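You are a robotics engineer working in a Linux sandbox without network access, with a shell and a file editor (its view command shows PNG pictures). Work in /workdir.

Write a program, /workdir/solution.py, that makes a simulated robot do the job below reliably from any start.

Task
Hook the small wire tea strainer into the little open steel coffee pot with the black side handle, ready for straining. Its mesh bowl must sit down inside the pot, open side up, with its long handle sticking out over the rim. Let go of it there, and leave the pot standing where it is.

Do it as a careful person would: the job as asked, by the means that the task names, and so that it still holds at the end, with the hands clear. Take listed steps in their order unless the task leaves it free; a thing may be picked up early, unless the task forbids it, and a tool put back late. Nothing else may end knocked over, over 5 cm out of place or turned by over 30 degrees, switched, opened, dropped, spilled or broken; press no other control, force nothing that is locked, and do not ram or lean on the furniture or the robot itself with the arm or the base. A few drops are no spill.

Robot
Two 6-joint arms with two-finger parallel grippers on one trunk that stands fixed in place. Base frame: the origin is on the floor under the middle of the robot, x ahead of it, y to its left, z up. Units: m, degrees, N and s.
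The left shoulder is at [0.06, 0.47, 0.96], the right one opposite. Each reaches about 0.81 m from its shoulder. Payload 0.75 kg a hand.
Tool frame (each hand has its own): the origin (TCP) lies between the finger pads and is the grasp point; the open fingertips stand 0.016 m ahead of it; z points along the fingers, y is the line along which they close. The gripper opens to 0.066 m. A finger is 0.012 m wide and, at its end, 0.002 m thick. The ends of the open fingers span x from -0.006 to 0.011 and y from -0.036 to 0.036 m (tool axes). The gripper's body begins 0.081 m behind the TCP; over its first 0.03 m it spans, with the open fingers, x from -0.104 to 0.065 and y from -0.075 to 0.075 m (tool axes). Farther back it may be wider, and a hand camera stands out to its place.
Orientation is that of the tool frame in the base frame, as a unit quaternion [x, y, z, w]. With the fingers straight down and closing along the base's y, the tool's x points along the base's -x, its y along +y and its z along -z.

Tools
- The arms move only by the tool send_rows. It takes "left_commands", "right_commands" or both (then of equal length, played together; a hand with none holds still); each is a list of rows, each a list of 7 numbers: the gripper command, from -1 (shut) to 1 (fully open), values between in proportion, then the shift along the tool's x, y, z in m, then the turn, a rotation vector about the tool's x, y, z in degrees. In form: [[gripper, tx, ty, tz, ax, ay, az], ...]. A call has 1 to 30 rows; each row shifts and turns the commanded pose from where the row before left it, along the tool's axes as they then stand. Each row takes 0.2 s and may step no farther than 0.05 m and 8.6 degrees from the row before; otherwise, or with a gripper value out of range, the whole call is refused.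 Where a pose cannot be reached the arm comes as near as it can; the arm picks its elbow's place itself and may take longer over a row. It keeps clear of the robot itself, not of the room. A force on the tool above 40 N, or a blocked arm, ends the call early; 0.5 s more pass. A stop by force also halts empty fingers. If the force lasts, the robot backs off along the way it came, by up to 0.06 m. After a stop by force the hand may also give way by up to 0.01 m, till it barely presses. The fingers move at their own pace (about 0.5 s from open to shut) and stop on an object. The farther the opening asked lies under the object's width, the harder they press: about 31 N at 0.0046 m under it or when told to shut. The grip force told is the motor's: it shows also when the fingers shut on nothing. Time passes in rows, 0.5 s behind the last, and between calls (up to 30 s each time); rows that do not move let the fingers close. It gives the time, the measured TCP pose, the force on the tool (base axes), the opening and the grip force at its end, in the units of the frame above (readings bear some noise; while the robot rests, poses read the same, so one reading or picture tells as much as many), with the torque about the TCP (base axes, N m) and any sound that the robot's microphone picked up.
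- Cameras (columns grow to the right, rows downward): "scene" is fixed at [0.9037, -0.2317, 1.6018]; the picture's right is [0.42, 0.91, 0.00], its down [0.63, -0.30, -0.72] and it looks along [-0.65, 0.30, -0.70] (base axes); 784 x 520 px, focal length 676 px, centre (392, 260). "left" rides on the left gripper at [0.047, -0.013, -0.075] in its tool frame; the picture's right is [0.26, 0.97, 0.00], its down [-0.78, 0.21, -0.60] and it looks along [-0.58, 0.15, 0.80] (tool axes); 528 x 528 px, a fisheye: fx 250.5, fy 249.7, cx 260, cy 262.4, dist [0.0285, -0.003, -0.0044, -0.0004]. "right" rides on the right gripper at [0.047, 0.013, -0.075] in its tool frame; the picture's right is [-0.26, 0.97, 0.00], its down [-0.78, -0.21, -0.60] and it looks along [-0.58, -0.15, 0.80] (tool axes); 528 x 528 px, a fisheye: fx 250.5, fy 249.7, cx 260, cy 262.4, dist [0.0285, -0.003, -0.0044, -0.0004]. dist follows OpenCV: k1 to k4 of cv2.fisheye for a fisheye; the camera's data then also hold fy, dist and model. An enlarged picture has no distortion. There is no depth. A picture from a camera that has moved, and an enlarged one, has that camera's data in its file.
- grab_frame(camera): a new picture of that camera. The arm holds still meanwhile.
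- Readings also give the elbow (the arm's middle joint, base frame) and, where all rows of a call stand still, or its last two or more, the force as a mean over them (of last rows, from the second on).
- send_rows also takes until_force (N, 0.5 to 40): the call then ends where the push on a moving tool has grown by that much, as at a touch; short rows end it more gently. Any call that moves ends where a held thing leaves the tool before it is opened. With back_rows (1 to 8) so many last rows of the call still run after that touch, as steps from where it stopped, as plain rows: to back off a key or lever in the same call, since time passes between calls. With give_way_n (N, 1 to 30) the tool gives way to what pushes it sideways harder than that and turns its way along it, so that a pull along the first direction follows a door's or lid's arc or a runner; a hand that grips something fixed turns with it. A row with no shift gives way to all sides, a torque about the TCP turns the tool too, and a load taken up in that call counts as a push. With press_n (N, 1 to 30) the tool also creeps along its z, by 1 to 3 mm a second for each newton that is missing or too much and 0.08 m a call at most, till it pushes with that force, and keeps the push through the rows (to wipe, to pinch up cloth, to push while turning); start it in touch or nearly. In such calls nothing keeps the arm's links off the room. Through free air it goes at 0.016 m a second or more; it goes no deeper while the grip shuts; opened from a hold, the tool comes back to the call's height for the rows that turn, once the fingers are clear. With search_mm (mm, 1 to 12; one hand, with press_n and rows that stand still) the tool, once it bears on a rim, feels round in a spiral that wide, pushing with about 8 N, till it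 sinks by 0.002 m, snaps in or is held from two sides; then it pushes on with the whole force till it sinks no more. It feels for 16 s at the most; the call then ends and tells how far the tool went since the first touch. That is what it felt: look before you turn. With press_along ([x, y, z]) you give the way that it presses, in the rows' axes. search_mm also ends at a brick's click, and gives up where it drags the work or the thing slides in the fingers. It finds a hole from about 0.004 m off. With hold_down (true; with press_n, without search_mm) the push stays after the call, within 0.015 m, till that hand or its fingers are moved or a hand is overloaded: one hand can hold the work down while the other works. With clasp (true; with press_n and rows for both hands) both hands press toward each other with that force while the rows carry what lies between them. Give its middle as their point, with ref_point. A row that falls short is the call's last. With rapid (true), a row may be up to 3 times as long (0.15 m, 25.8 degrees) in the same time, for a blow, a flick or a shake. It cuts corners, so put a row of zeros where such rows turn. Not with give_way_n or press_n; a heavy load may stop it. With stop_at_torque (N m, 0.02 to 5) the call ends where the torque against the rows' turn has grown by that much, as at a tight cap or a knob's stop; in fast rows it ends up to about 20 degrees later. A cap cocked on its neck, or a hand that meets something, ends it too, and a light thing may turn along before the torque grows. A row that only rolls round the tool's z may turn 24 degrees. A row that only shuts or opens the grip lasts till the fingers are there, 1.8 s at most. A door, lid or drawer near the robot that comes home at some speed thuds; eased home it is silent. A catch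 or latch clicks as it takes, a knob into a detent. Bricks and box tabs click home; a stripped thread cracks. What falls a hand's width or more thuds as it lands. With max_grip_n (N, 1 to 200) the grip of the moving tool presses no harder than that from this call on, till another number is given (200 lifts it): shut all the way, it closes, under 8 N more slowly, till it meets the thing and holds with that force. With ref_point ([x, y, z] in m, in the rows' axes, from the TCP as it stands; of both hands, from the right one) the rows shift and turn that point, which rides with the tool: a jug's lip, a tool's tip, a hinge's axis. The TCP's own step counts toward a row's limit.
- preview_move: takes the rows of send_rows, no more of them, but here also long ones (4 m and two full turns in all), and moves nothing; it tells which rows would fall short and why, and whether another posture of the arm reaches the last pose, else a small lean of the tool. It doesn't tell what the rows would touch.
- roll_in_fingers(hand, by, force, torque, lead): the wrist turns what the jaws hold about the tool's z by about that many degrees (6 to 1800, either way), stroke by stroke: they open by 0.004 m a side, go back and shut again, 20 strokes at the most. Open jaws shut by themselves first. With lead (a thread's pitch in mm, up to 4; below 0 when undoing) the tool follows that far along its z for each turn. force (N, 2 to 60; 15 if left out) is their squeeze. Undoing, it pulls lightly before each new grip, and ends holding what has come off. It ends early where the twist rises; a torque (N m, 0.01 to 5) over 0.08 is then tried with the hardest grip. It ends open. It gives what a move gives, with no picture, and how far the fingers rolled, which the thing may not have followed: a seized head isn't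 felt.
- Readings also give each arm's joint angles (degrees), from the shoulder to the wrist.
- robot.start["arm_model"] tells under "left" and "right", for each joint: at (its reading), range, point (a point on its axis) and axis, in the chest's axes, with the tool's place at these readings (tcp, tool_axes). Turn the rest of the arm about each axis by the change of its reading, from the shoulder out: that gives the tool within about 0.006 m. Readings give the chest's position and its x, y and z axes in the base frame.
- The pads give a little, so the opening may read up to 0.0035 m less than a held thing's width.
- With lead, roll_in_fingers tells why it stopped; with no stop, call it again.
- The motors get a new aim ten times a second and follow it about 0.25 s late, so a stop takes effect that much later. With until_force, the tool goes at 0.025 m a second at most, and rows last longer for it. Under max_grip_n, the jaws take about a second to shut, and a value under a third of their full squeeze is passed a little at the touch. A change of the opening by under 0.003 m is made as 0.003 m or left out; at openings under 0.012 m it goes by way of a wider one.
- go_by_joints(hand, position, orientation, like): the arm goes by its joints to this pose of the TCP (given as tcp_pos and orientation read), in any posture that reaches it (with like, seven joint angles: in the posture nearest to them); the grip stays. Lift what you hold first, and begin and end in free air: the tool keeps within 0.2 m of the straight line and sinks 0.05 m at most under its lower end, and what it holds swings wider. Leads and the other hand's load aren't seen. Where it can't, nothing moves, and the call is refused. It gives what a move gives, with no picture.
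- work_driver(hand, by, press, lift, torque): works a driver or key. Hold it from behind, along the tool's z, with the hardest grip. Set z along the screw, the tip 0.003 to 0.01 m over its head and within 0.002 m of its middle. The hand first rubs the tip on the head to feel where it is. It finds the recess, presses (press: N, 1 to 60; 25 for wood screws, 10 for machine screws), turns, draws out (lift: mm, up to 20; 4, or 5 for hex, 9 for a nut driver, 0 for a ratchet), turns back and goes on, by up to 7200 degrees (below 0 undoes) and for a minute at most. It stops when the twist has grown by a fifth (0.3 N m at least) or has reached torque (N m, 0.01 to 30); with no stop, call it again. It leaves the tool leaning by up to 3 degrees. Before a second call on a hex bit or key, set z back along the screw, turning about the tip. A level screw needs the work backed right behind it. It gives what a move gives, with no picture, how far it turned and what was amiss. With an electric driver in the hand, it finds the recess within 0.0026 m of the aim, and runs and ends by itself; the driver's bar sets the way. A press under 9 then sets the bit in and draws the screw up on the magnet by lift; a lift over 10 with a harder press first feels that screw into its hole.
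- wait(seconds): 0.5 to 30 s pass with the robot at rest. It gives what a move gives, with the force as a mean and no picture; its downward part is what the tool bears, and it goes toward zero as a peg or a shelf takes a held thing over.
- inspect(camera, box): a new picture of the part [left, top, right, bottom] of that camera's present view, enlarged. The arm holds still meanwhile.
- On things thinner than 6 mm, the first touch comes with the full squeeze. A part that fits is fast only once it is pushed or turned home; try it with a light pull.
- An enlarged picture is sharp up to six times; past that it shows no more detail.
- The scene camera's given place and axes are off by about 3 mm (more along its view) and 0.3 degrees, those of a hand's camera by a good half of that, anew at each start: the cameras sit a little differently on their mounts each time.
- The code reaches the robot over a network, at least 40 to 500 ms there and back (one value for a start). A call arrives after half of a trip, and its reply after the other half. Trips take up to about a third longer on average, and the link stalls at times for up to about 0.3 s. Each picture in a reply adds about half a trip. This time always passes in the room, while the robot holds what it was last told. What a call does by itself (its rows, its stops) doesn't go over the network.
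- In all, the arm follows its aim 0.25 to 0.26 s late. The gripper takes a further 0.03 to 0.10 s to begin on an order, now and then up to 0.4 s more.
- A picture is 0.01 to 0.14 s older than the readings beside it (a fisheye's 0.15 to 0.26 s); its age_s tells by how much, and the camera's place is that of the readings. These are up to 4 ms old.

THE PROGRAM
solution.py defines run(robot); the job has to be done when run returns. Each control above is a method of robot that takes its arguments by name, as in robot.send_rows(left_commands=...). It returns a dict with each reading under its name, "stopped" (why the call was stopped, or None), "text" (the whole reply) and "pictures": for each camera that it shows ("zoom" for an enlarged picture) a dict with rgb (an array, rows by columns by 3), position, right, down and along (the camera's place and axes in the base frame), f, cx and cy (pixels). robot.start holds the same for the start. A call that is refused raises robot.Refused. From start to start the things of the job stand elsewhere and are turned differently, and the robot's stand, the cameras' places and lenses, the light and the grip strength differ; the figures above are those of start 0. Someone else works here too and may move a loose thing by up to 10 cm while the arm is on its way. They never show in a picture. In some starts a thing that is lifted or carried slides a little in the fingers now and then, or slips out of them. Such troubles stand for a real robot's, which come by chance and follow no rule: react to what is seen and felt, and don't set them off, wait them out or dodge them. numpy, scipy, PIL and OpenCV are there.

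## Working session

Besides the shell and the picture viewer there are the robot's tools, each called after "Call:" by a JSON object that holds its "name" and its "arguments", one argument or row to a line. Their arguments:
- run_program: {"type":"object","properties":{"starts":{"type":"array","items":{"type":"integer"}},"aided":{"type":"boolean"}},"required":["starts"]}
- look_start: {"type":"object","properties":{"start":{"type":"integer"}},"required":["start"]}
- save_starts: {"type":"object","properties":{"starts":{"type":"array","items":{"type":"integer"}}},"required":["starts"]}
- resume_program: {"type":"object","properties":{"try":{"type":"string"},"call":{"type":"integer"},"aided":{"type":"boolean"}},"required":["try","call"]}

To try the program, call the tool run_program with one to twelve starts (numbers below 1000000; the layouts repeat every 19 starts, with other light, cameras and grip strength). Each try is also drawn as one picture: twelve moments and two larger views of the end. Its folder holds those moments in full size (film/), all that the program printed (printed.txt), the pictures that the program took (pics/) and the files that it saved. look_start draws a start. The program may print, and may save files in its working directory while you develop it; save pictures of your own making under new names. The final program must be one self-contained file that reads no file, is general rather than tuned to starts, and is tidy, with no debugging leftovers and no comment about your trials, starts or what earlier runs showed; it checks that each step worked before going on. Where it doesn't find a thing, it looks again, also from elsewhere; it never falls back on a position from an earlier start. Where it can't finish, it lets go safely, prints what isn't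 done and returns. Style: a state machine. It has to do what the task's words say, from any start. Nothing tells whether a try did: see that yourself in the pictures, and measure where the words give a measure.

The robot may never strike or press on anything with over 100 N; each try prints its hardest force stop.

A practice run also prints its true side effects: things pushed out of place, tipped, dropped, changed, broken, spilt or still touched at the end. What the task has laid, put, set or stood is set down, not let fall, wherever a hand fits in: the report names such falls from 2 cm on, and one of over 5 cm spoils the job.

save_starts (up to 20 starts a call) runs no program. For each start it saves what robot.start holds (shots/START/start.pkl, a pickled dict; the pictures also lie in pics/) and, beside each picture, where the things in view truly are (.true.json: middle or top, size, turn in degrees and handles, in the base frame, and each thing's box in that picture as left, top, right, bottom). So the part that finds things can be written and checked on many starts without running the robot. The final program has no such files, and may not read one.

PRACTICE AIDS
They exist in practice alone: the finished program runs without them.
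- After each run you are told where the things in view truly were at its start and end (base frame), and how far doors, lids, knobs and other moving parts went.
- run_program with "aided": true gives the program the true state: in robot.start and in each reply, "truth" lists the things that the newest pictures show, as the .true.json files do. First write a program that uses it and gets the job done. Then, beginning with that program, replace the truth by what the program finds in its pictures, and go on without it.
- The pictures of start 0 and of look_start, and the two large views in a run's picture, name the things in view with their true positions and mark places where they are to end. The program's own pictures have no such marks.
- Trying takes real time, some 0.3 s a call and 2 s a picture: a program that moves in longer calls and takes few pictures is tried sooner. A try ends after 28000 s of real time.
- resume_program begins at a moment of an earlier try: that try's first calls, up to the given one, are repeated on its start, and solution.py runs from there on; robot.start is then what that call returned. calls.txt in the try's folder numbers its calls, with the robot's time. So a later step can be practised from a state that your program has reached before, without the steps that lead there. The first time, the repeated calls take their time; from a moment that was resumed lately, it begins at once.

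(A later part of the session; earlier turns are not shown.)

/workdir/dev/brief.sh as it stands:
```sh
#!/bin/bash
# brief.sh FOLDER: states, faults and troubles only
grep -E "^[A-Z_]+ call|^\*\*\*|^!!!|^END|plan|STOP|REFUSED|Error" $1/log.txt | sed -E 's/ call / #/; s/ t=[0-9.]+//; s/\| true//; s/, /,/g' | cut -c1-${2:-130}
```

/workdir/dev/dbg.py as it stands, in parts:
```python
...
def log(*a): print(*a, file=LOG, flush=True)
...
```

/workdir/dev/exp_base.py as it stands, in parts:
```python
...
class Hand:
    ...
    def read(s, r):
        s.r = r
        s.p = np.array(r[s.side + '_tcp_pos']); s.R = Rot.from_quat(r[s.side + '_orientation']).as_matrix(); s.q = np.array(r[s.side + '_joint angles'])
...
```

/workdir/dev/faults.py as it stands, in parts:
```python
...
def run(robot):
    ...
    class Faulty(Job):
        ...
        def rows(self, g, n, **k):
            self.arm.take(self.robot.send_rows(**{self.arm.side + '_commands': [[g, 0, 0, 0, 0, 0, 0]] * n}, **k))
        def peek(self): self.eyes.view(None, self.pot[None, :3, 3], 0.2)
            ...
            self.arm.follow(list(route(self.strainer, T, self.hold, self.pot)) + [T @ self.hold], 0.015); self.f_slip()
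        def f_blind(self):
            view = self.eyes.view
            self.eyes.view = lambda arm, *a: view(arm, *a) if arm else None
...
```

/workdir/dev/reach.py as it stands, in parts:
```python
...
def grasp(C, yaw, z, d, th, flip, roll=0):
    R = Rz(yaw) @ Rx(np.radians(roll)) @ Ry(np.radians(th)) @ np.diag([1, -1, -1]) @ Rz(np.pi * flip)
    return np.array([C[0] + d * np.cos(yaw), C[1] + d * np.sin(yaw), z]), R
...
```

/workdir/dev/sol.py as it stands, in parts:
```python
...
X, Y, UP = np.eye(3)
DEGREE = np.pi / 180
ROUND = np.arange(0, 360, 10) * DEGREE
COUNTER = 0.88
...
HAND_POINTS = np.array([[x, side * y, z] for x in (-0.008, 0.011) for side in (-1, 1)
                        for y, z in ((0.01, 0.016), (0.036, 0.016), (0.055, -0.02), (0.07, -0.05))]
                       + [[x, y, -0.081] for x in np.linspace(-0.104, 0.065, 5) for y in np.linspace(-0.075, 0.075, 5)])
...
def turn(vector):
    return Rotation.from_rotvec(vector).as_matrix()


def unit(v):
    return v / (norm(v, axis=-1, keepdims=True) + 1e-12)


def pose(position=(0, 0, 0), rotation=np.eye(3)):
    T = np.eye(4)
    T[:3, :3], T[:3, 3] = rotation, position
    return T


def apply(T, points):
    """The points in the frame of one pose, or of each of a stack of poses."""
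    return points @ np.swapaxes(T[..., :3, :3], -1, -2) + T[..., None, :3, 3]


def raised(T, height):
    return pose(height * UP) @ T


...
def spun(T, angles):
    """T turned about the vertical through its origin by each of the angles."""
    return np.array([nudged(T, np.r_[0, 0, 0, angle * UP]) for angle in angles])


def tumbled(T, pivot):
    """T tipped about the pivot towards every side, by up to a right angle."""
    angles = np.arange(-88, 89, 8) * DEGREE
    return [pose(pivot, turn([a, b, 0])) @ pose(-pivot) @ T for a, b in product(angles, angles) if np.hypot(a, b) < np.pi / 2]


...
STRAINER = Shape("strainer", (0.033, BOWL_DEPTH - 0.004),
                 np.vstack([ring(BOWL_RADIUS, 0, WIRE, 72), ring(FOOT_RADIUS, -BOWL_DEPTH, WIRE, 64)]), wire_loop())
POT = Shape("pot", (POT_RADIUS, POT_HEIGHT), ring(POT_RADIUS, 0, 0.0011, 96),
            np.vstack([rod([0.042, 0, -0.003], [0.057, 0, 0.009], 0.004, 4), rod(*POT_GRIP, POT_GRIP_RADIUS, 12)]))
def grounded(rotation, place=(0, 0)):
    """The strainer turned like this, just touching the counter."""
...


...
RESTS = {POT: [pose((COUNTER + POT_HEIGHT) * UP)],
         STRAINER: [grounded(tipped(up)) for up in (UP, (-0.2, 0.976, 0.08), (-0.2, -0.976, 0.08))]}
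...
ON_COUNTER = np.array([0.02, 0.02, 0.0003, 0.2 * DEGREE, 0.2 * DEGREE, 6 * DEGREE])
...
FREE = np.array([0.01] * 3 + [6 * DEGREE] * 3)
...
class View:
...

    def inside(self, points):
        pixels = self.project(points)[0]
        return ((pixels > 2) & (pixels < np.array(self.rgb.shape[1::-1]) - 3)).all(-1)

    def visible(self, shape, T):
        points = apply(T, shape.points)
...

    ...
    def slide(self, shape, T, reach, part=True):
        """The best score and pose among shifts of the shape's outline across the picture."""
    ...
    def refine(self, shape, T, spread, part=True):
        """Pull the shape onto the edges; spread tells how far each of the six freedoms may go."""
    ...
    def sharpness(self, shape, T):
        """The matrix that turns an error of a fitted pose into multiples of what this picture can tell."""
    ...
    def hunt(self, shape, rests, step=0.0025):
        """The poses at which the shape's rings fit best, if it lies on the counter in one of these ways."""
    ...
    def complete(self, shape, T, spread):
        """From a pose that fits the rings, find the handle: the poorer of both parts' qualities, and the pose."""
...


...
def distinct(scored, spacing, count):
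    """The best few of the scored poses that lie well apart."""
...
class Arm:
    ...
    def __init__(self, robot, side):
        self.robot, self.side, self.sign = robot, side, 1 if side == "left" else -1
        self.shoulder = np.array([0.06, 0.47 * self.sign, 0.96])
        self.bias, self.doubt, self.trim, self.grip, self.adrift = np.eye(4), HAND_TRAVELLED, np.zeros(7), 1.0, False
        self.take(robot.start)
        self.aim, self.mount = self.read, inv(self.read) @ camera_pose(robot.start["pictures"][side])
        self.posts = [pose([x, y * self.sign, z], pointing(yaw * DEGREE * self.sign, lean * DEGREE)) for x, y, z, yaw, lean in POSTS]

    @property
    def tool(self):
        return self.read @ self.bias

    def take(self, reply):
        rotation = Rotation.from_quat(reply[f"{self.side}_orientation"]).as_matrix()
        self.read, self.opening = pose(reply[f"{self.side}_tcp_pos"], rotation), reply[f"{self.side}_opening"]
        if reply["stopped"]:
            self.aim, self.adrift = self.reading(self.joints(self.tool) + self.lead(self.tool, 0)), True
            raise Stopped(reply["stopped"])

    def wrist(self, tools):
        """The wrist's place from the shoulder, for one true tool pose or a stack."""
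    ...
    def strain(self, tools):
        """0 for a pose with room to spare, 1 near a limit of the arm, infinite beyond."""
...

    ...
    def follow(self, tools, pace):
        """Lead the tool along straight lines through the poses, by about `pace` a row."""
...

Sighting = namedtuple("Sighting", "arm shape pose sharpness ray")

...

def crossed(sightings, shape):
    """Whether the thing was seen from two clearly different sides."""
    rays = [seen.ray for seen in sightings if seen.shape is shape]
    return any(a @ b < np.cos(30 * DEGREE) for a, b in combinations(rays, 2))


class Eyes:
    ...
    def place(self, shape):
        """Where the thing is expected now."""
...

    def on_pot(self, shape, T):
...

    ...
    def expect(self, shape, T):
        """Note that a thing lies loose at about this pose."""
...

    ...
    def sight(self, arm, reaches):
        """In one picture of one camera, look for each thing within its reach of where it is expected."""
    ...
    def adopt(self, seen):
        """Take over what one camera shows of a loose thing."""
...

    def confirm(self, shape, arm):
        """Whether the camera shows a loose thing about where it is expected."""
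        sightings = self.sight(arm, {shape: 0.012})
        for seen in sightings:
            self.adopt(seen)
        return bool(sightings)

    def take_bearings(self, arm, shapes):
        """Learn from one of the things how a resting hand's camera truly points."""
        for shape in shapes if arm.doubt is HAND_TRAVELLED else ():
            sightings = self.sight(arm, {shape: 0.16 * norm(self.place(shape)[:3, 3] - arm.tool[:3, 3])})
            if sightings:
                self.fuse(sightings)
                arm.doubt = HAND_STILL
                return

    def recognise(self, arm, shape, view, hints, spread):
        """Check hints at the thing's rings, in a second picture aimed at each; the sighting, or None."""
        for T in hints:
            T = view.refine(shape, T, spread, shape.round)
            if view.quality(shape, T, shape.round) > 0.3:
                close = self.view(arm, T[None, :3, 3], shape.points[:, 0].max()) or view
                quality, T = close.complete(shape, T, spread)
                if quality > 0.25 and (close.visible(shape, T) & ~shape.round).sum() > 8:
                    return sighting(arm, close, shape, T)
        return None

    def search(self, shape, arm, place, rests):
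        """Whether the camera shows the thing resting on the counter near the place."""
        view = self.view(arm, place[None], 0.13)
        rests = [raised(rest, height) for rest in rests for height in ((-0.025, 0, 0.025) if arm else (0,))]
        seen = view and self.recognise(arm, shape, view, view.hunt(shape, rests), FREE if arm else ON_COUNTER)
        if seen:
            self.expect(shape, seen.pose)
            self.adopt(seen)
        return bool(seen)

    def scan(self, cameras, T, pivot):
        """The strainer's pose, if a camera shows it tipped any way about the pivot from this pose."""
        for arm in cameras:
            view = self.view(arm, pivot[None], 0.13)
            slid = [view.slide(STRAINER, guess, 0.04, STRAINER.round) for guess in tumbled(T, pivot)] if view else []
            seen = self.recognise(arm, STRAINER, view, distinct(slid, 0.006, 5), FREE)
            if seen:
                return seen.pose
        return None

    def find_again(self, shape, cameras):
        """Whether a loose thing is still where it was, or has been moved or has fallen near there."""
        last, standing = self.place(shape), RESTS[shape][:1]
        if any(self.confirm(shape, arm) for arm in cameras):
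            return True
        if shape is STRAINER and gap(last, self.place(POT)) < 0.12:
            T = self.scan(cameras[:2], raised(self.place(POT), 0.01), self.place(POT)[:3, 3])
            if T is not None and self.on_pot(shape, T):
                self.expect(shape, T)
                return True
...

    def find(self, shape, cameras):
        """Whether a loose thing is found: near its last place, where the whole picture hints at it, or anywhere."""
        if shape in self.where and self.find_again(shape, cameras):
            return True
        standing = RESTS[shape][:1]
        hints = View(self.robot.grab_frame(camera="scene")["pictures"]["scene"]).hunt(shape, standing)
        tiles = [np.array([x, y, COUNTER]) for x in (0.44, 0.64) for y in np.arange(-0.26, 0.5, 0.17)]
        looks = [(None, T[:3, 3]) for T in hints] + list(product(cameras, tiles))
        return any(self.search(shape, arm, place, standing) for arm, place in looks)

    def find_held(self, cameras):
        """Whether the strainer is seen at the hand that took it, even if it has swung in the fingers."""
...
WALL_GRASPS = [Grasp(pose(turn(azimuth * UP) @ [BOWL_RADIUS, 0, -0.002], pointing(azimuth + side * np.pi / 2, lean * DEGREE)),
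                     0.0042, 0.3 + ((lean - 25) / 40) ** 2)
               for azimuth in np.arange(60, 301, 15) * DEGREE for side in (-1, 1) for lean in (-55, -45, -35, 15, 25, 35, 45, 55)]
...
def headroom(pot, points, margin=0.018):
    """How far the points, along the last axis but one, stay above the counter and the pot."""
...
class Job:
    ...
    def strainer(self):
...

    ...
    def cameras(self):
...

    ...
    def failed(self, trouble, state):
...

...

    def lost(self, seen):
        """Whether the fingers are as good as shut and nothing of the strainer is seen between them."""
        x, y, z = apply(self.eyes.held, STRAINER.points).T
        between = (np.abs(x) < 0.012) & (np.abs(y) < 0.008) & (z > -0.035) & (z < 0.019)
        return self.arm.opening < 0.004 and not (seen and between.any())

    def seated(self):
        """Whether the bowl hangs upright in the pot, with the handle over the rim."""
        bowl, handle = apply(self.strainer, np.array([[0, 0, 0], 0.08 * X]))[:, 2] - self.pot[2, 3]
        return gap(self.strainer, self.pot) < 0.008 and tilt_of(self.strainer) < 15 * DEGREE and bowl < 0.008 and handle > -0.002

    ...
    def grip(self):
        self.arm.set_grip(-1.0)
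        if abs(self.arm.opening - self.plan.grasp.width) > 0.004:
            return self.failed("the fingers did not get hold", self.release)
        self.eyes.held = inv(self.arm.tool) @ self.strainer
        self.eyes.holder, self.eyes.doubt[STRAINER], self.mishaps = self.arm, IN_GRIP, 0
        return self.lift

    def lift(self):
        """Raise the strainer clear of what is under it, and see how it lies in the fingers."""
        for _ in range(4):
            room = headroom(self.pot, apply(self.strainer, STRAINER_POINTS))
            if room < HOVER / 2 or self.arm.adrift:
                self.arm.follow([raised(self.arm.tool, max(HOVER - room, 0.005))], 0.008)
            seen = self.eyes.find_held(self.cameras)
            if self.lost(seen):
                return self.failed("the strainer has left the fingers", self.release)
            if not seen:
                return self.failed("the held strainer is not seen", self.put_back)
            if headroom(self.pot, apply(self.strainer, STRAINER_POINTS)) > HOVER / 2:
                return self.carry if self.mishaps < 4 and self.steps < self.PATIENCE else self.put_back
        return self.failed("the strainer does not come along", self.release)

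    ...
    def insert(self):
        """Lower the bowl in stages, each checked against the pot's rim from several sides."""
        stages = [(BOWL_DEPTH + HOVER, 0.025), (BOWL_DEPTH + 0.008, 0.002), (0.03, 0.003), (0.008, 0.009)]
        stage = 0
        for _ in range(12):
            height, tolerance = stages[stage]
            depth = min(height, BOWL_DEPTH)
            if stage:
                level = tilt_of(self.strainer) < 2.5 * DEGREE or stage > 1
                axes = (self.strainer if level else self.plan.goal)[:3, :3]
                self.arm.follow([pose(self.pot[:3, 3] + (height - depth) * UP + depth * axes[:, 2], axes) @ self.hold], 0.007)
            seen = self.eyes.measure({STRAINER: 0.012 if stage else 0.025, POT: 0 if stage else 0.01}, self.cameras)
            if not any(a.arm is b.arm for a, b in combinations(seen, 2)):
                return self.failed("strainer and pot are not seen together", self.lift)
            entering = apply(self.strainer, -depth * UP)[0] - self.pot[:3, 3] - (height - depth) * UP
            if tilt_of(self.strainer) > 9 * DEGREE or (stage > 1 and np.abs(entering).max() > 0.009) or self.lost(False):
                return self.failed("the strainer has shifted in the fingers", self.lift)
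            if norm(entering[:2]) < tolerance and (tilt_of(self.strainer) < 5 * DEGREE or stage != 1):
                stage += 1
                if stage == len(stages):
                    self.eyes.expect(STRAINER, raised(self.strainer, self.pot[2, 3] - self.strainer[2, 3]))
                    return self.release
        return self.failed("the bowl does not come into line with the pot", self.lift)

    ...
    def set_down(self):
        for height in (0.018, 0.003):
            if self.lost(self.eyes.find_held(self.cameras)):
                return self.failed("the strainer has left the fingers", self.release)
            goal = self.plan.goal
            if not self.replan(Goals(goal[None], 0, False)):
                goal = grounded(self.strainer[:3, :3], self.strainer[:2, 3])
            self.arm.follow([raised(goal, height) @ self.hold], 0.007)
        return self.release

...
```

```bash
cd /workdir && cat > dev/ed.py <<'E'
class Ed:
    def __init__(s, path='/workdir/dev/sol.py'): s.path, s.s = path, open(path).read()
    def rep(s, a, b, n=1):
        assert s.s.count(a) == n, (a, s.s.count(a)); s.s = s.s.replace(a, b)
    def between(s, a, b, new):
        i = s.s.index(a); j = s.s.index(b, i); s.s = s.s[:i] + new + s.s[j:]
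    def save(s): open(s.path, 'w').write(s.s)
E
cd dev && python - <<'E'
from ed import Ed
e=Ed()
e.rep('''    def inside(self, points):''','''    def ray(self, T):
        return unit(T[:3, 3] - self.eye)

    def edge_on(self, T):
        """Whether a thing's rings look like straight lines from here, and so would fit any straight edge."""
        return abs(self.ray(T) @ T[:3, 2]) < 0.25

    def inside(self, points):''')
e.between('Sighting = namedtuple','def crossed(','''Sighting = namedtuple("Sighting", "arm shape pose sharpness ray handle")


def sighting(arm, view, shape, T):
    return Sighting(arm, shape, T, view.sharpness(shape, T), view.ray(T), view.quality(shape, T, ~shape.round))


''')
e.between('    def confirm(self','    def take_bearings','''    def confirm(self, shape, arm):
        """Whether the camera shows a loose thing about where it is expected; in the pot, only its handle tells."""
        for seen in self.sight(arm, {shape: 0.012}):
            if seen.handle > 0.2 or not self.on_pot(shape, seen.pose):
                self.adopt(seen)
                return True
        return False

''')
e.between('    def recognise(self','    def find(self','''    def recognise(self, arm, shape, view, hints, spread):
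        """Check hints at the thing's rings, in a second picture aimed at each; the best sighting, or None."""
        found = []
        for T in hints:
            T = view.refine(shape, T, spread, shape.round)
            if view.quality(shape, T, shape.round) > 0.3:
                close = self.view(arm, T[None, :3, 3], shape.points[:, 0].max()) or view
                quality, T = close.complete(shape, T, spread)
                if quality > 0.25 and (close.visible(shape, T) & ~shape.round).sum() > 8 and not close.edge_on(T):
                    found.append((quality, sighting(arm, close, shape, T)))
        return max(found, key=first)[1] if found else None

    def search(self, shape, arm, place, rests):
        """Whether the camera shows the thing resting on the counter near the place."""
        view = self.view(arm, place[None], 0.13)
        if view is None:
            return False
        hints = view.hunt(shape, [raised(rest, height) for rest in rests for height in ((-0.025, 0, 0.025) if arm else (0,))])
        others = [self.place(other) for other in self.where if other is not shape]
        hints = [T for T in hints if all(norm(np.cross(view.ray(T), other[:3, 3] - view.eye)) > 0.012 for other in others)]
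        seen = self.recognise(arm, shape, view, hints, FREE if arm else ON_COUNTER)
        if seen:
            self.expect(shape, seen.pose)
            self.adopt(seen)
        return bool(seen)

    def scan(self, cameras, T, pivot):
        """The strainer's pose, if a camera shows it tipped any way about the pivot from this pose."""
        for arm in cameras:
            view = self.view(arm, pivot[None], 0.13)
            guesses = [guess for guess in tumbled(T, pivot) if view and not view.edge_on(guess)]
            hints = distinct([view.slide(STRAINER, guess, 0.04, STRAINER.round) for guess in guesses], 0.006, 5)
            seen = self.recognise(arm, STRAINER, view, hints, FREE)
            if seen:
                return seen.pose
        return None

    def find_again(self, shape, cameras):
        """Whether a loose thing is still where it was, or has been moved or has fallen near there."""
        place, (standing, *lying) = np.r_[self.place(shape)[:2, 3], COUNTER + 0.04], RESTS[shape]
        if any(self.confirm(shape, arm) for arm in cameras) or any(self.search(shape, arm, place, [standing]) for arm in cameras):
            return True
        if shape is POT:
            return False
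        pot = self.place(POT)
        T = self.scan(cameras[:2], raised(pot, 0.01), pot[:3, 3])
        if T is not None and self.on_pot(shape, T) and T[:3, 0] @ pot[:3, 0] < np.cos(30 * DEGREE):
            self.expect(shape, T)
            return True
        return any(self.search(shape, arm, place, spun(lying[0], ROUND)) for arm in cameras)

''')
e.between('    def lost(self','    def seated','')
e.rep('''    def take(self, reply):''','''    @property
    def empty(self):
        return self.opening < 0.0008

    def take(self, reply):''')
e.rep('''        if abs(self.arm.opening - self.plan.grasp.width) > 0.004:''','''        if self.arm.empty or abs(self.arm.opening - self.plan.grasp.width) > 0.004:''')
e.rep("                     0.0042, 0.3 +","                     0.0045, 0.3 +")
e.rep('''            seen = self.eyes.find_held(self.cameras)
            if self.lost(seen):
                return self.failed("the strainer has left the fingers", self.release)
            if not seen:
''','''            if self.arm.empty:
                return self.failed("the strainer has left the fingers", self.release)
            if not self.eyes.find_held(self.cameras):
''')
e.rep('''            if self.lost(self.eyes.find_held(self.cameras)):
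                return self.failed("the strainer has left the fingers", self.release)
''','''            if self.arm.empty:
                return self.failed("the strainer has left the fingers", self.release)
            self.eyes.find_held(self.cameras)
''')
e.rep(" or self.lost(False):"," or self.arm.empty:")
e.save()
E
cat > faults.txt <<'E'
{0: [('carry', 1, 'slipat', 0.0, 0.055, 0.02)],
 1: [('carry', 1, 'slipat', 0.0, 0.04, 0.02)],
 2: [('carry', 1, 'slipat', -0.03, 0.03, 0.02)],
 3: [('replan', 1, 'belief', 'P', 0.03, -0.06)],
 5: [('carry', 1, 'slipat', 0.01, 0.025, 0.02)],
 7: [('carry', 1, 'slipat', 0.04, 0.0, 0.02)],
 10: [('carry', 2, 'slip')],
 11: [('carry', 1, 'slipat', -0.04, 0.02, 0.02)],
 12: [('carry', 1, 'slipat', 0.02, -0.03, 0.02)],
 14: [('carry', 1, 'slipat', 0.0, 0.07, 0.02)],
}
E
```

```text
(no output)
```

Call:
{"name": "run_program", "arguments": {
  "starts": [0,1,2,3,5,7,10,11],
  "aided": true
}}

```text
start 0: the program ran to its end; ended at 483 s after 291 calls; force stops 0; side effects: coffee pot tipped; coffee pot was pushed out of place; picture: runs/030_start0/film.png
truly, at the start (base frame, m): tea strainer middle [0.515, 0.118, 0.906], turned 155.0 degrees; coffee pot top [0.481, -0.117, 0.884], turned 86.0 degrees; little coffee pot middle [0.483, -0.086, 0.931], turned 86.0 degrees
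truly, at the end (base frame, m): tea strainer middle [0.334, 0.588, 0.022], turned 157.0 degrees; coffee pot top [0.48, -0.095, 0.912], turned 80.0 degrees; little coffee pot middle [0.479, -0.039, 0.92], turned 80.0 degrees
truly, parts that move: nutcracker lever turns from -50 (shut) to 18 (open) degrees: -49.9 at the start, -49.9 to -49.9 on the way, -49.9 at the end; cutlery drawer slides from 0 (shut) to 350 (open) mm: 0 at the start, 0 to 0 on the way, 0 at the end; spoon drawer slides from 0 (shut) to 350 (open) mm: 0 at the start, 0 to 0 on the way, 0 at the end
FAULT [('carry', 1, 'slipat', 0.0, 0.055, 0.02)]
Trouble: the goal is out of reach with this hold.
Trouble: the strainer has left the fingers.
Trouble: the strainer was not found.
Trouble: the strainer was not found.
Trouble: the pot was not found.
Trouble: the strainer was not found.
Not done: the strainer is not hooked into the pot, because the strainer was not found.

start 1: the program ran to its end; ended at 76 s after 70 calls; force stops 0; side effects: none; picture: runs/030_start1/film.png
truly, at the start (base frame, m): tea strainer middle [0.44, 0.303, 0.906], turned 95.0 degrees; coffee pot top [0.437, 0.039, 0.884], turned -2.0 degrees; little coffee pot middle [0.468, 0.038, 0.931], turned -2.0 degrees
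truly, at the end (base frame, m): tea strainer middle [0.438, 0.102, 0.923], turned 88.0 degrees; coffee pot top [0.437, 0.039, 0.884], turned -2.0 degrees; nutcracker lever middle [0.74, 0.234, 1.054], turned to -49.9 degrees (shut -50.0, open 18.0); little coffee pot middle [0.468, 0.038, 0.931], turned -2.0 degrees
truly, parts that move: nutcracker lever turns from -50 (shut) to 18 (open) degrees: -49.9 at the start, -49.9 to -49.9 on the way, -49.9 at the end; cutlery drawer slides from 0 (shut) to 350 (open) mm: 0 at the start, 0 to 0 on the way, 0 at the end; spoon drawer slides from 0 (shut) to 350 (open) mm: 0 at the start, 0 to 0 on the way, 0 at the end
FAULT [('carry', 1, 'slipat', 0.0, 0.04, 0.02)]
Trouble: strainer and pot are not seen together.
Trouble: the strainer has left the fingers.
Done: the strainer sits in the pot.

start 2: the program ran to its end; ended at 483 s after 268 calls; force stops 0; side effects: none; picture: runs/030_start2/film.png
truly, at the start (base frame, m): tea strainer middle [0.528, 0.109, 0.906], turned 154.0 degrees; coffee pot top [0.512, -0.153, 0.884], turned 105.0 degrees; little coffee pot middle [0.504, -0.123, 0.931], turned 105.0 degrees
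truly, at the end (base frame, m): tea strainer middle [0.106, -0.253, 0.07], turned -95.0 degrees; coffee pot top [0.513, -0.154, 0.884], turned 103.0 degrees; little coffee pot middle [0.506, -0.123, 0.931], turned 103.0 degrees; nutcracker lever middle [0.74, 0.184, 1.054], turned to -49.9 degrees (shut -50.0, open 18.0)
truly, parts that move: nutcracker lever turns from -50 (shut) to 18 (open) degrees: -49.9 at the start, -49.9 to -49.9 on the way, -49.9 at the end; cutlery drawer slides from 0 (shut) to 350 (open) mm: 0 at the start, 0 to 0 on the way, 0 at the end; spoon drawer slides from 0 (shut) to 350 (open) mm: 0 at the start, 0 to 0 on the way, 0 at the end
FAULT [('carry', 1, 'slipat', -0.03, 0.03, 0.02)]
Trouble: strainer and pot are not seen together.
Trouble: the strainer has left the fingers.
Trouble: the strainer was not found.
Trouble: the strainer was not found.
Trouble: the strainer was not found.
Trouble: the strainer was not found.
Not done: the strainer is not hooked into the pot, because the strainer was not found.

start 3: the program ran to its end; ended at 54 s after 48 calls; force stops 0; side effects: none; picture: runs/030_start3/film.png
truly, at the start (base frame, m): tea strainer middle [0.575, 0.14, 0.906], turned 141.0 degrees; coffee pot top [0.438, -0.034, 0.884], turned -95.0 degrees; little coffee pot middle [0.435, -0.065, 0.931], turned -95.0 degrees
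truly, at the end (base frame, m): tea strainer middle [0.386, 0.002, 0.923], turned 145.0 degrees; coffee pot top [0.438, -0.034, 0.884], turned -95.0 degrees; little coffee pot middle [0.435, -0.065, 0.931], turned -95.0 degrees
truly, parts that move: nutcracker lever turns from -50 (shut) to 18 (open) degrees: -49.9 at the start, -49.9 to -49.9 on the way, -49.9 at the end; cutlery drawer slides from 0 (shut) to 350 (open) mm: 0 at the start, 0 to 0 on the way, 0 at the end; spoon drawer slides from 0 (shut) to 350 (open) mm: 0 at the start, 0 to 0 on the way, 0 at the end
FAULT [('replan', 1, 'belief', 'P', 0.03, -0.06)]
Done: the strainer sits in the pot.

start 5: the program ran to its end; ended at 99 s after 71 calls; force stops 0; side effects: none; picture: runs/030_start5/film.png
truly, at the start (base frame, m): tea strainer middle [0.532, 0.156, 0.906], turned 88.0 degrees; coffee pot top [0.448, -0.029, 0.884], turned -46.0 degrees; little coffee pot middle [0.47, -0.052, 0.931], turned -46.0 degrees
truly, at the end (base frame, m): tea strainer middle [0.447, 0.035, 0.923], turned 90.0 degrees; coffee pot top [0.448, -0.029, 0.884], turned -46.0 degrees; little coffee pot middle [0.47, -0.051, 0.931], turned -46.0 degrees; nutcracker lever middle [0.74, 0.184, 1.054], turned to -49.9 degrees (shut -50.0, open 18.0)
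truly, parts that move: nutcracker lever turns from -50 (shut) to 18 (open) degrees: -49.9 at the start, -49.9 to -49.9 on the way, -49.9 at the end; cutlery drawer slides from 0 (shut) to 350 (open) mm: 0 at the start, 0 to 0 on the way, 0 at the end; spoon drawer slides from 0 (shut) to 350 (open) mm: 0 at the start, 0 to 0 on the way, 0 at the end
FAULT [('carry', 1, 'slipat', 0.01, 0.025, 0.02)]
Trouble: strainer and pot are not seen together.
Trouble: the strainer has left the fingers.
Done: the strainer sits in the pot.

start 7: the program ran to its end; ended at 105 s after 83 calls; force stops 0; side effects: none; picture: runs/030_start7/film.png
truly, at the start (base frame, m): tea strainer middle [0.52, 0.325, 0.906], turned 86.0 degrees; coffee pot top [0.47, -0.124, 0.884], turned 166.0 degrees; little coffee pot middle [0.44, -0.116, 0.931], turned 166.0 degrees; nutcracker lever middle [0.74, 0.184, 1.054], turned to -49.9 degrees (shut -50.0, open 18.0)
truly, at the end (base frame, m): tea strainer middle [0.441, -0.067, 0.923], turned 117.0 degrees; coffee pot top [0.47, -0.124, 0.884], turned 166.0 degrees; little coffee pot middle [0.44, -0.116, 0.931], turned 166.0 degrees; nutcracker lever middle [0.74, 0.184, 1.054], turned to -49.9 degrees (shut -50.0, open 18.0)
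truly, parts that move: nutcracker lever turns from -50 (shut) to 18 (open) degrees: -49.9 at the start, -49.9 to -49.9 on the way, -49.9 at the end; cutlery drawer slides from 0 (shut) to 350 (open) mm: 0 at the start, 0 to 0 on the way, 0 at the end; spoon drawer slides from 0 (shut) to 350 (open) mm: 0 at the start, 0 to 0 on the way, 0 at the end
FAULT [('carry', 1, 'slipat', 0.04, 0.0, 0.02)]
Trouble: the goal is out of reach with this hold.
Done: the strainer sits in the pot.

start 10: the program ran to its end; ended at 90 s after 73 calls; force stops 0; side effects: none; picture: runs/030_start10/film.png
truly, at the start (base frame, m): tea strainer middle [0.466, 0.209, 0.906], turned -167.0 degrees; coffee pot top [0.498, -0.1, 0.884], turned 176.0 degrees; little coffee pot middle [0.467, -0.098, 0.931], turned 176.0 degrees
truly, at the end (base frame, m): tea strainer middle [0.46, -0.049, 0.923], turned 127.0 degrees; coffee pot top [0.498, -0.1, 0.884], turned 176.0 degrees; little coffee pot middle [0.467, -0.098, 0.931], turned 176.0 degrees; nutcracker lever middle [0.74, 0.184, 1.054], turned to -49.9 degrees (shut -50.0, open 18.0)
truly, parts that move: nutcracker lever turns from -50 (shut) to 18 (open) degrees: -49.9 at the start, -49.9 to -49.9 on the way, -49.9 at the end; cutlery drawer slides from 0 (shut) to 350 (open) mm: 0 at the start, 0 to 0 on the way, 0 at the end; spoon drawer slides from 0 (shut) to 350 (open) mm: 0 at the start, 0 to 0 on the way, 0 at the end
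FAULT [('carry', 2, 'slip')]
Trouble: strainer and pot are not seen together.
Trouble: the strainer has left the fingers.
Done: the strainer sits in the pot.

start 11: the program ran to its end; ended at 95 s after 75 calls; force stops 0; side effects: none; picture: runs/030_start11/film.png
truly, at the start (base frame, m): tea strainer middle [0.49, 0.217, 0.906], turned 147.0 degrees; little coffee pot middle [0.588, -0.108, 0.931], turned -128.0 degrees
truly, at the end (base frame, m): tea strainer middle [0.561, -0.04, 0.923], turned 136.0 degrees; little coffee pot middle [0.588, -0.108, 0.931], turned -128.0 degrees; nutcracker lever middle [0.74, 0.184, 1.054], turned to -49.9 degrees (shut -50.0, open 18.0)
truly, parts that move: nutcracker lever turns from -50 (shut) to 18 (open) degrees: -49.9 at the start, -49.9 to -49.9 on the way, -49.9 at the end; cutlery drawer slides from 0 (shut) to 350 (open) mm: 0 at the start, 0 to 0 on the way, 0 at the end; spoon drawer slides from 0 (shut) to 350 (open) mm: 0 at the start, 0 to 0 on the way, 0 at the end
FAULT [('carry', 1, 'slipat', -0.04, 0.02, 0.02)]
Trouble: strainer and pot are not seen together.
Trouble: the strainer has left the fingers.
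Done: the strainer sits in the pot.
```

```bash
cd /workdir && dev/brief.sh runs/030_start0 110 | sed -n '/FAULT/,/^SURVEY/p'; echo;  dev/brief.sh runs/030_start2 110 | sed -n '/FAULT/,/^SURVEY/p'; echo; dev/brief.sh runs/030_start7 110 | sed -n '/FAULT/,$p'; for s in 1 5 11; do grep "after" runs/030_start$s/log.txt; done; grep -h END runs/030_start[02]/log.txt | cut -c1-40
```

```text
*** FAULT carry 1 slipat [0.0,0.055,0.02]
*** after  S ([0.334,0.588,0.022],157.0,85) P ([0.479,-0.039,0.92],80.0,49)
CARRY #24 open 0.0  S ([0.334,0.588,0.022],157.0,85) P ([0.479,-0.039,0.92],80.0,49)
!!! TROUBLE the goal is out of reach with this hold
PUT_BACK #33 open 0.0  S ([0.334,0.588,0.022],157.0,85) P ([0.479,-0.039,0.92],80.0,49)
SET_DOWN #34 open 0.0  S ([0.334,0.588,0.022],157.0,85) P ([0.479,-0.039,0.92],80.0,49)
!!! TROUBLE the strainer has left the fingers
RELEASE #34 open 0.0  S ([0.334,0.588,0.022],157.0,85) P ([0.479,-0.039,0.92],80.0,49)
RETREAT #35 open 0.0659  S ([0.334,0.588,0.022],157.0,85) P ([0.479,-0.039,0.92],80.0,49)
SURVEY #37 open 0.0659  S ([0.334,0.588,0.022],157.0,85) P ([0.479,-0.039,0.92],80.0,49)

*** FAULT carry 1 slipat [-0.03,0.03,0.02]
*** after  S ([0.106,-0.253,0.07],-95.0,180) P ([0.506,-0.123,0.931],103.0,0)
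CARRY #24 open 0.0  S ([0.106,-0.253,0.07],-95.0,180) P ([0.506,-0.123,0.931],103.0,0)
INSERT #26 open 0.0  S ([0.106,-0.253,0.07],-95.0,180) P ([0.506,-0.123,0.931],103.0,0)
!!! TROUBLE strainer and pot are not seen together
LIFT #29 open 0.0  S ([0.106,-0.253,0.07],-95.0,180) P ([0.506,-0.123,0.931],103.0,0)
!!! TROUBLE the strainer has left the fingers
RELEASE #29 open 0.0  S ([0.106,-0.253,0.07],-95.0,180) P ([0.506,-0.123,0.931],103.0,0)
RETREAT #30 open 0.066  S ([0.106,-0.253,0.07],-95.0,180) P ([0.506,-0.123,0.931],103.0,0)
SURVEY #32 open 0.066  S ([0.106,-0.253,0.07],-95.0,180) P ([0.506,-0.123,0.931],103.0,0)

*** FAULT carry 1 slipat [0.04,0.0,0.02]
*** after  S ([0.498,-0.047,0.969],85.0,0) P ([0.44,-0.116,0.931],166.0,0)
CARRY #25 open 0.0228  S ([0.498,-0.047,0.969],85.0,0) P ([0.44,-0.116,0.931],166.0,0)
!!! TROUBLE the goal is out of reach with this hold
PUT_BACK #26 open 0.0228  S ([0.498,-0.047,0.969],85.0,0) P ([0.44,-0.116,0.931],166.0,0)
SET_DOWN #28 open 0.0228  S ([0.521,0.327,0.927],89.0,2) P ([0.44,-0.116,0.931],166.0,0)
RELEASE #34 open 0.0228  S ([0.517,0.326,0.912],90.0,1) P ([0.44,-0.116,0.931],166.0,0)
RETREAT #35 open 0.066  S ([0.517,0.326,0.906],90.0,0) P ([0.44,-0.116,0.931],166.0,0)
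SURVEY #37 open 0.066  S ([0.517,0.326,0.906],90.0,0) P ([0.44,-0.116,0.931],166.0,0)
CHOOSE #39 open 0.066  S ([0.517,0.326,0.906],90.0,0) P ([0.44,-0.116,0.931],166.0,0)
  plan left [100.   0.  -1.] z [-0.67  0.   -0.74] goal [ 471.9 -119.3  944.5] yaw 116.3 tilt 0.0 True
APPROACH #39 open 0.066  S ([0.517,0.326,0.906],90.0,0) P ([0.44,-0.116,0.931],166.0,0)
ALIGN #42 open 0.066  S ([0.517,0.326,0.906],90.0,0) P ([0.44,-0.116,0.931],166.0,0)
GRIP #47 open 0.066  S ([0.517,0.326,0.906],90.0,0) P ([0.44,-0.116,0.931],166.0,0)
LIFT #48 open 0.0215  S ([0.518,0.326,0.906],89.0,0) P ([0.44,-0.116,0.931],166.0,0)
CARRY #51 open 0.0215  S ([0.517,0.327,0.922],89.0,0) P ([0.44,-0.116,0.931],166.0,0)
LIFT #53 open 0.0215  S ([0.499,0.229,0.921],96.0,0) P ([0.44,-0.116,0.931],166.0,0)
CARRY #55 open 0.0215  S ([0.499,0.229,0.921],96.0,0) P ([0.44,-0.116,0.931],166.0,0)
LIFT #57 open 0.0215  S ([0.478,0.118,0.921],103.0,0) P ([0.44,-0.116,0.931],166.0,0)
CARRY #59 open 0.0215  S ([0.478,0.118,0.921],103.0,1) P ([0.44,-0.116,0.931],166.0,0)
LIFT #61 open 0.0215  S ([0.45,-0.02,1.011],109.0,1) P ([0.44,-0.116,0.931],166.0,0)
CARRY #63 open 0.0215  S ([0.45,-0.02,1.011],109.0,1) P ([0.44,-0.116,0.931],166.0,0)
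INSERT #65 open 0.0215  S ([0.438,-0.071,1.008],116.0,1) P ([0.44,-0.116,0.931],166.0,0)
RELEASE #76 open 0.0215  S ([0.441,-0.066,0.927],116.0,2) P ([0.44,-0.116,0.931],166.0,0)
RETREAT #77 open 0.0657  S ([0.441,-0.067,0.923],117.0,6) P ([0.44,-0.116,0.931],166.0,0)
SURVEY #79 open 0.0657  S ([0.441,-0.067,0.923],117.0,6) P ([0.44,-0.116,0.931],166.0,0)
CHECK #81 open 0.0657  S ([0.441,-0.067,0.923],117.0,6) P ([0.44,-0.116,0.931],166.0,0)
FINISH #83 open 0.0657  S ([0.441,-0.067,0.923],117.0,6) P ([0.44,-0.116,0.931],166.0,0)
END 83 103.6 cpu 13.7  S ([0.441,-0.067,0.923],117.0,6) P ([0.44,-0.116,0.931],166.0,0)
*** after | true S ([0.425, 0.191, 0.906], 90.0, 0) P ([0.468, 0.038, 0.931], -2.0, 0)
*** after | true S ([0.47, 0.123, 0.906], 87.0, 0) P ([0.47, -0.052, 0.931], -46.0, 0)
*** after | true S ([0.474, -0.022, 0.906], 141.0, 0) P ([0.588, -0.108, 0.931], -128.0, 0)
END 291 369.3 cpu 347.9 | true S ([0.334
END 268 380.4 cpu 398.8 | true S ([0.106
```

View /workdir/runs/030_start0/film.png

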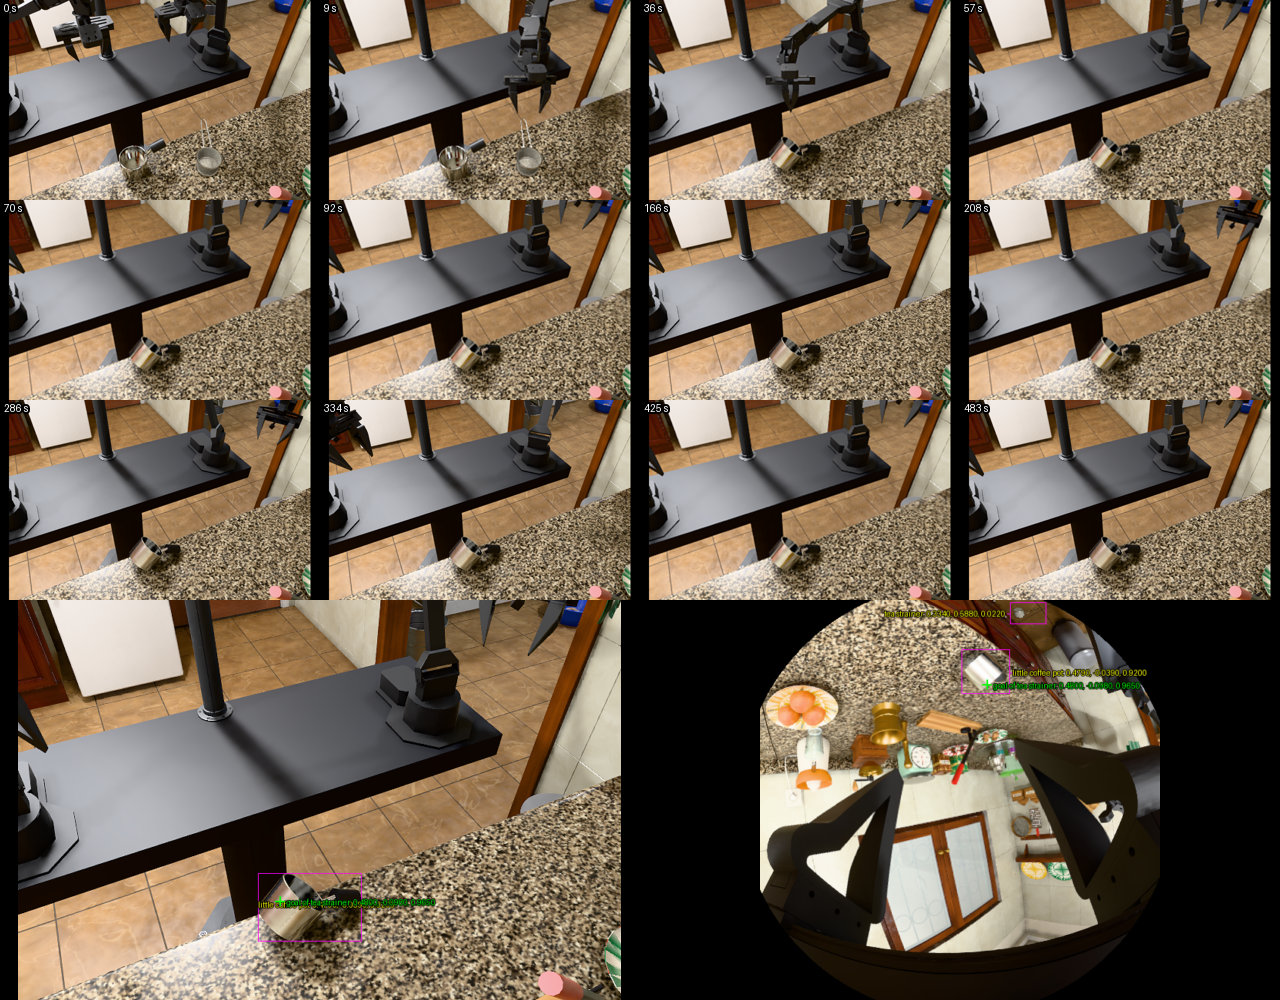

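```bash
cd /workdir/dev && python - <<'E'
from ed import Ed
e=Ed('faults.py')
e.rep("        def f_blind(self):",'''        def f_lay(self, roll, dx=0, dy=0):
            T = raised(grounded(self.strainer[:3, :3] @ turn(roll * DEGREE * X), self.strainer[:2, 3] + [dx, dy]), 0.0)
            T = raised(T, max(0.012 - headroom(self.pot, apply(T @ self.hold, HAND_POINTS)), 0.004))
            log('lay strain', self.arm.strain(T @ self.hold), T[2, 3])
            self.arm.follow([raised(self.arm.tool, 0.02), raised(T, 0.02) @ self.hold, T @ self.hold], 0.015)
            self.rows(1, 6); self.eyes.place(STRAINER)
            self.arm.follow([self.arm.tool @ pose(-0.05 * UP)], 0.015); self.rows(-1, 6); self.peek()
        def f_blind(self):''')
e.save()
E
cat > faults.txt <<'E'
{1: [('lift', 2, 'lay', 52, 0.05, 0), ],
 7: [('lift', 2, 'lay', -52), ],
 12: [('carry', 1, 'lay', 52), ],
 8: [('carry', 1, 'lay', -52, -0.05, -0.05), ],
 14: [('carry', 1, 'lay', -52, -0.05, 0.05), ],
 5: [('carry', 1, 'lay', 52, 0, 0.05), ],
}
E
```

```text
(no output)
```

Call:
{"name": "run_program", "arguments": {
  "starts": [7,12,8,14,5],
  "aided": true
}}

```text
start 7: the program ran to its end; ended at 86 s after 72 calls; force stops 0; side effects: none; picture: runs/031_start7/film.png
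truly, at the start (base frame, m): tea strainer middle [0.52, 0.325, 0.906], turned 86.0 degrees; coffee pot top [0.47, -0.124, 0.884], turned 166.0 degrees; little coffee pot middle [0.44, -0.116, 0.931], turned 166.0 degrees; nutcracker lever middle [0.74, 0.184, 1.054], turned to -49.9 degrees (shut -50.0, open 18.0)
truly, at the end (base frame, m): tea strainer middle [0.443, -0.067, 0.923], turned 117.0 degrees; coffee pot top [0.47, -0.124, 0.884], turned 166.0 degrees; little coffee pot middle [0.44, -0.116, 0.931], turned 166.0 degrees; nutcracker lever middle [0.74, 0.184, 1.054], turned to -49.9 degrees (shut -50.0, open 18.0)
truly, parts that move: nutcracker lever turns from -50 (shut) to 18 (open) degrees: -49.9 at the start, -49.9 to -49.9 on the way, -49.9 at the end; cutlery drawer slides from 0 (shut) to 350 (open) mm: 0 at the start, 0 to 0 on the way, 0 at the end; spoon drawer slides from 0 (shut) to 350 (open) mm: 0 at the start, 0 to 0 on the way, 0 at the end
FAULT [('lift', 2, 'lay', -52)]
Trouble: the strainer has left the fingers.
Done: the strainer sits in the pot.

start 12: the program ran to its end; ended at 89 s after 68 calls; force stops 0; side effects: none; picture: runs/031_start12/film.png
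truly, at the start (base frame, m): tea strainer middle [0.52, 0.314, 0.906], turned 136.0 degrees; coffee pot top [0.457, 0.039, 0.884], turned -134.0 degrees; little coffee pot middle [0.435, 0.016, 0.931], turned -134.0 degrees
truly, at the end (base frame, m): tea strainer middle [0.405, 0.075, 0.924], turned 147.0 degrees; coffee pot top [0.457, 0.039, 0.884], turned -134.0 degrees; nutcracker lever middle [0.74, 0.184, 1.054], turned to -49.9 degrees (shut -50.0, open 18.0)
truly, parts that move: nutcracker lever turns from -50 (shut) to 18 (open) degrees: -49.9 at the start, -49.9 to -49.9 on the way, -49.9 at the end; cutlery drawer slides from 0 (shut) to 350 (open) mm: 0 at the start, 0 to 0 on the way, 0 at the end; spoon drawer slides from 0 (shut) to 350 (open) mm: 0 at the start, 0 to 0 on the way, 0 at the end
FAULT [('carry', 1, 'lay', 52)]
Trouble: the strainer has left the fingers.
Done: the strainer sits in the pot.

start 8: the program ran to its end; ended at 430 s after 345 calls; force stops 0; side effects: none; picture: runs/031_start8/film.png
truly, at the start (base frame, m): tea strainer middle [0.525, 0.358, 0.906], turned 161.0 degrees
truly, at the end (base frame, m): tea strainer middle [0.488, 0.372, 0.906], turned 164.0 degrees; coffee pot top [0.566, -0.144, 0.884], turned -99.0 degrees; nutcracker lever middle [0.74, 0.234, 1.054], turned to -49.9 degrees (shut -50.0, open 18.0); little coffee pot middle [0.561, -0.175, 0.931], turned -99.0 degrees; walnut middle [0.711, 0.477, 0.904], turned -90.0 degrees
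truly, parts that move: nutcracker lever turns from -50 (shut) to 18 (open) degrees: -49.9 at the start, -49.9 to -49.9 on the way, -49.9 at the end; cutlery drawer slides from 0 (shut) to 350 (open) mm: 0 at the start, 0 to 0 on the way, 0 at the end; spoon drawer slides from 0 (shut) to 350 (open) mm: 0 at the start, 0 to 0 on the way, 0 at the end
FAULT [('carry', 1, 'lay', -52, -0.05, -0.05)]
Trouble: the strainer has left the fingers.
Trouble: the fingers did not get hold.
Trouble: the hand's camera does not see the strainer.
Trouble: the hand's camera does not see the strainer.
Trouble: the hand's camera does not see the strainer.
Trouble: the hand's camera does not see the strainer.
Trouble: the hand's camera does not see the strainer.
Trouble: the hand's camera does not see the strainer.
Trouble: the fingers did not get hold.
Trouble: the hand's camera does not see the strainer.
Trouble: the hand's camera does not see the strainer.
Trouble: the hand's camera does not see the strainer.
Trouble: the hand's camera does not see the strainer.
Trouble: the hand's camera does not see the strainer.
Trouble: the hand's camera does not see the strainer.
Trouble: the hand's camera does not see the strainer.
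Trouble: the hand's camera does not see the strainer.
Trouble: the hand's camera does not see the strainer.
Trouble: the hand's camera does not see the strainer.
Trouble: the hand's camera does not see the strainer.
Trouble: the hand's camera does not see the strainer.
Trouble: the hand's camera does not see the strainer.
Trouble: the hand's camera does not see the strainer.
Trouble: the fingers did not get hold.
Trouble: the hand's camera does not see the strainer.
Trouble: the hand's camera does not see the strainer.
Trouble: the hand's camera does not see the strainer.
Trouble: the hand's camera does not see the strainer.
Not done: the strainer is not hooked into the pot, because the hand's camera does not see the strainer.

start 14: the program ran to its end; ended at 118 s after 82 calls; force stops 0; side effects: none; picture: runs/031_start14/film.png
truly, at the start (base frame, m): tea strainer middle [0.549, 0.188, 0.906], turned 109.0 degrees; little coffee pot middle [0.505, -0.058, 0.931], turned 114.0 degrees
truly, at the end (base frame, m): tea strainer middle [0.458, -0.067, 0.923], turned 162.0 degrees; coffee pot top [0.518, -0.087, 0.884], turned 114.0 degrees; nutcracker lever middle [0.74, 0.234, 1.054], turned to -49.9 degrees (shut -50.0, open 18.0); little coffee pot middle [0.505, -0.058, 0.931], turned 114.0 degrees
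truly, parts that move: nutcracker lever turns from -50 (shut) to 18 (open) degrees: -49.9 at the start, -49.9 to -49.9 on the way, -49.9 at the end; cutlery drawer slides from 0 (shut) to 350 (open) mm: 0 at the start, 0 to 0 on the way, 0 at the end; spoon drawer slides from 0 (shut) to 350 (open) mm: 0 at the start, 0 to 0 on the way, 0 at the end
FAULT [('carry', 1, 'lay', -52, -0.05, 0.05)]
Trouble: the goal is out of reach with this hold.
Trouble: the strainer has left the fingers.
Done: the strainer sits in the pot.

start 5: the program ran to its end; ended at 105 s after 73 calls; force stops 0; side effects: none; picture: runs/031_start5/film.png
truly, at the start (base frame, m): tea strainer middle [0.532, 0.156, 0.906], turned 88.0 degrees; coffee pot top [0.448, -0.029, 0.884], turned -46.0 degrees; little coffee pot middle [0.47, -0.052, 0.931], turned -46.0 degrees
truly, at the end (base frame, m): tea strainer middle [0.446, 0.035, 0.923], turned 92.0 degrees; coffee pot top [0.448, -0.029, 0.884], turned -46.0 degrees; little coffee pot middle [0.47, -0.052, 0.931], turned -46.0 degrees; nutcracker lever middle [0.74, 0.184, 1.054], turned to -49.9 degrees (shut -50.0, open 18.0)
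truly, parts that move: nutcracker lever turns from -50 (shut) to 18 (open) degrees: -49.9 at the start, -49.9 to -49.9 on the way, -49.9 at the end; cutlery drawer slides from 0 (shut) to 350 (open) mm: 0 at the start, 0 to 0 on the way, 0 at the end; spoon drawer slides from 0 (shut) to 350 (open) mm: 0 at the start, 0 to 0 on the way, 0 at the end
FAULT [('carry', 1, 'lay', 52, 0, 0.05)]
Trouble: the strainer has left the fingers.
Done: the strainer sits in the pot.
```

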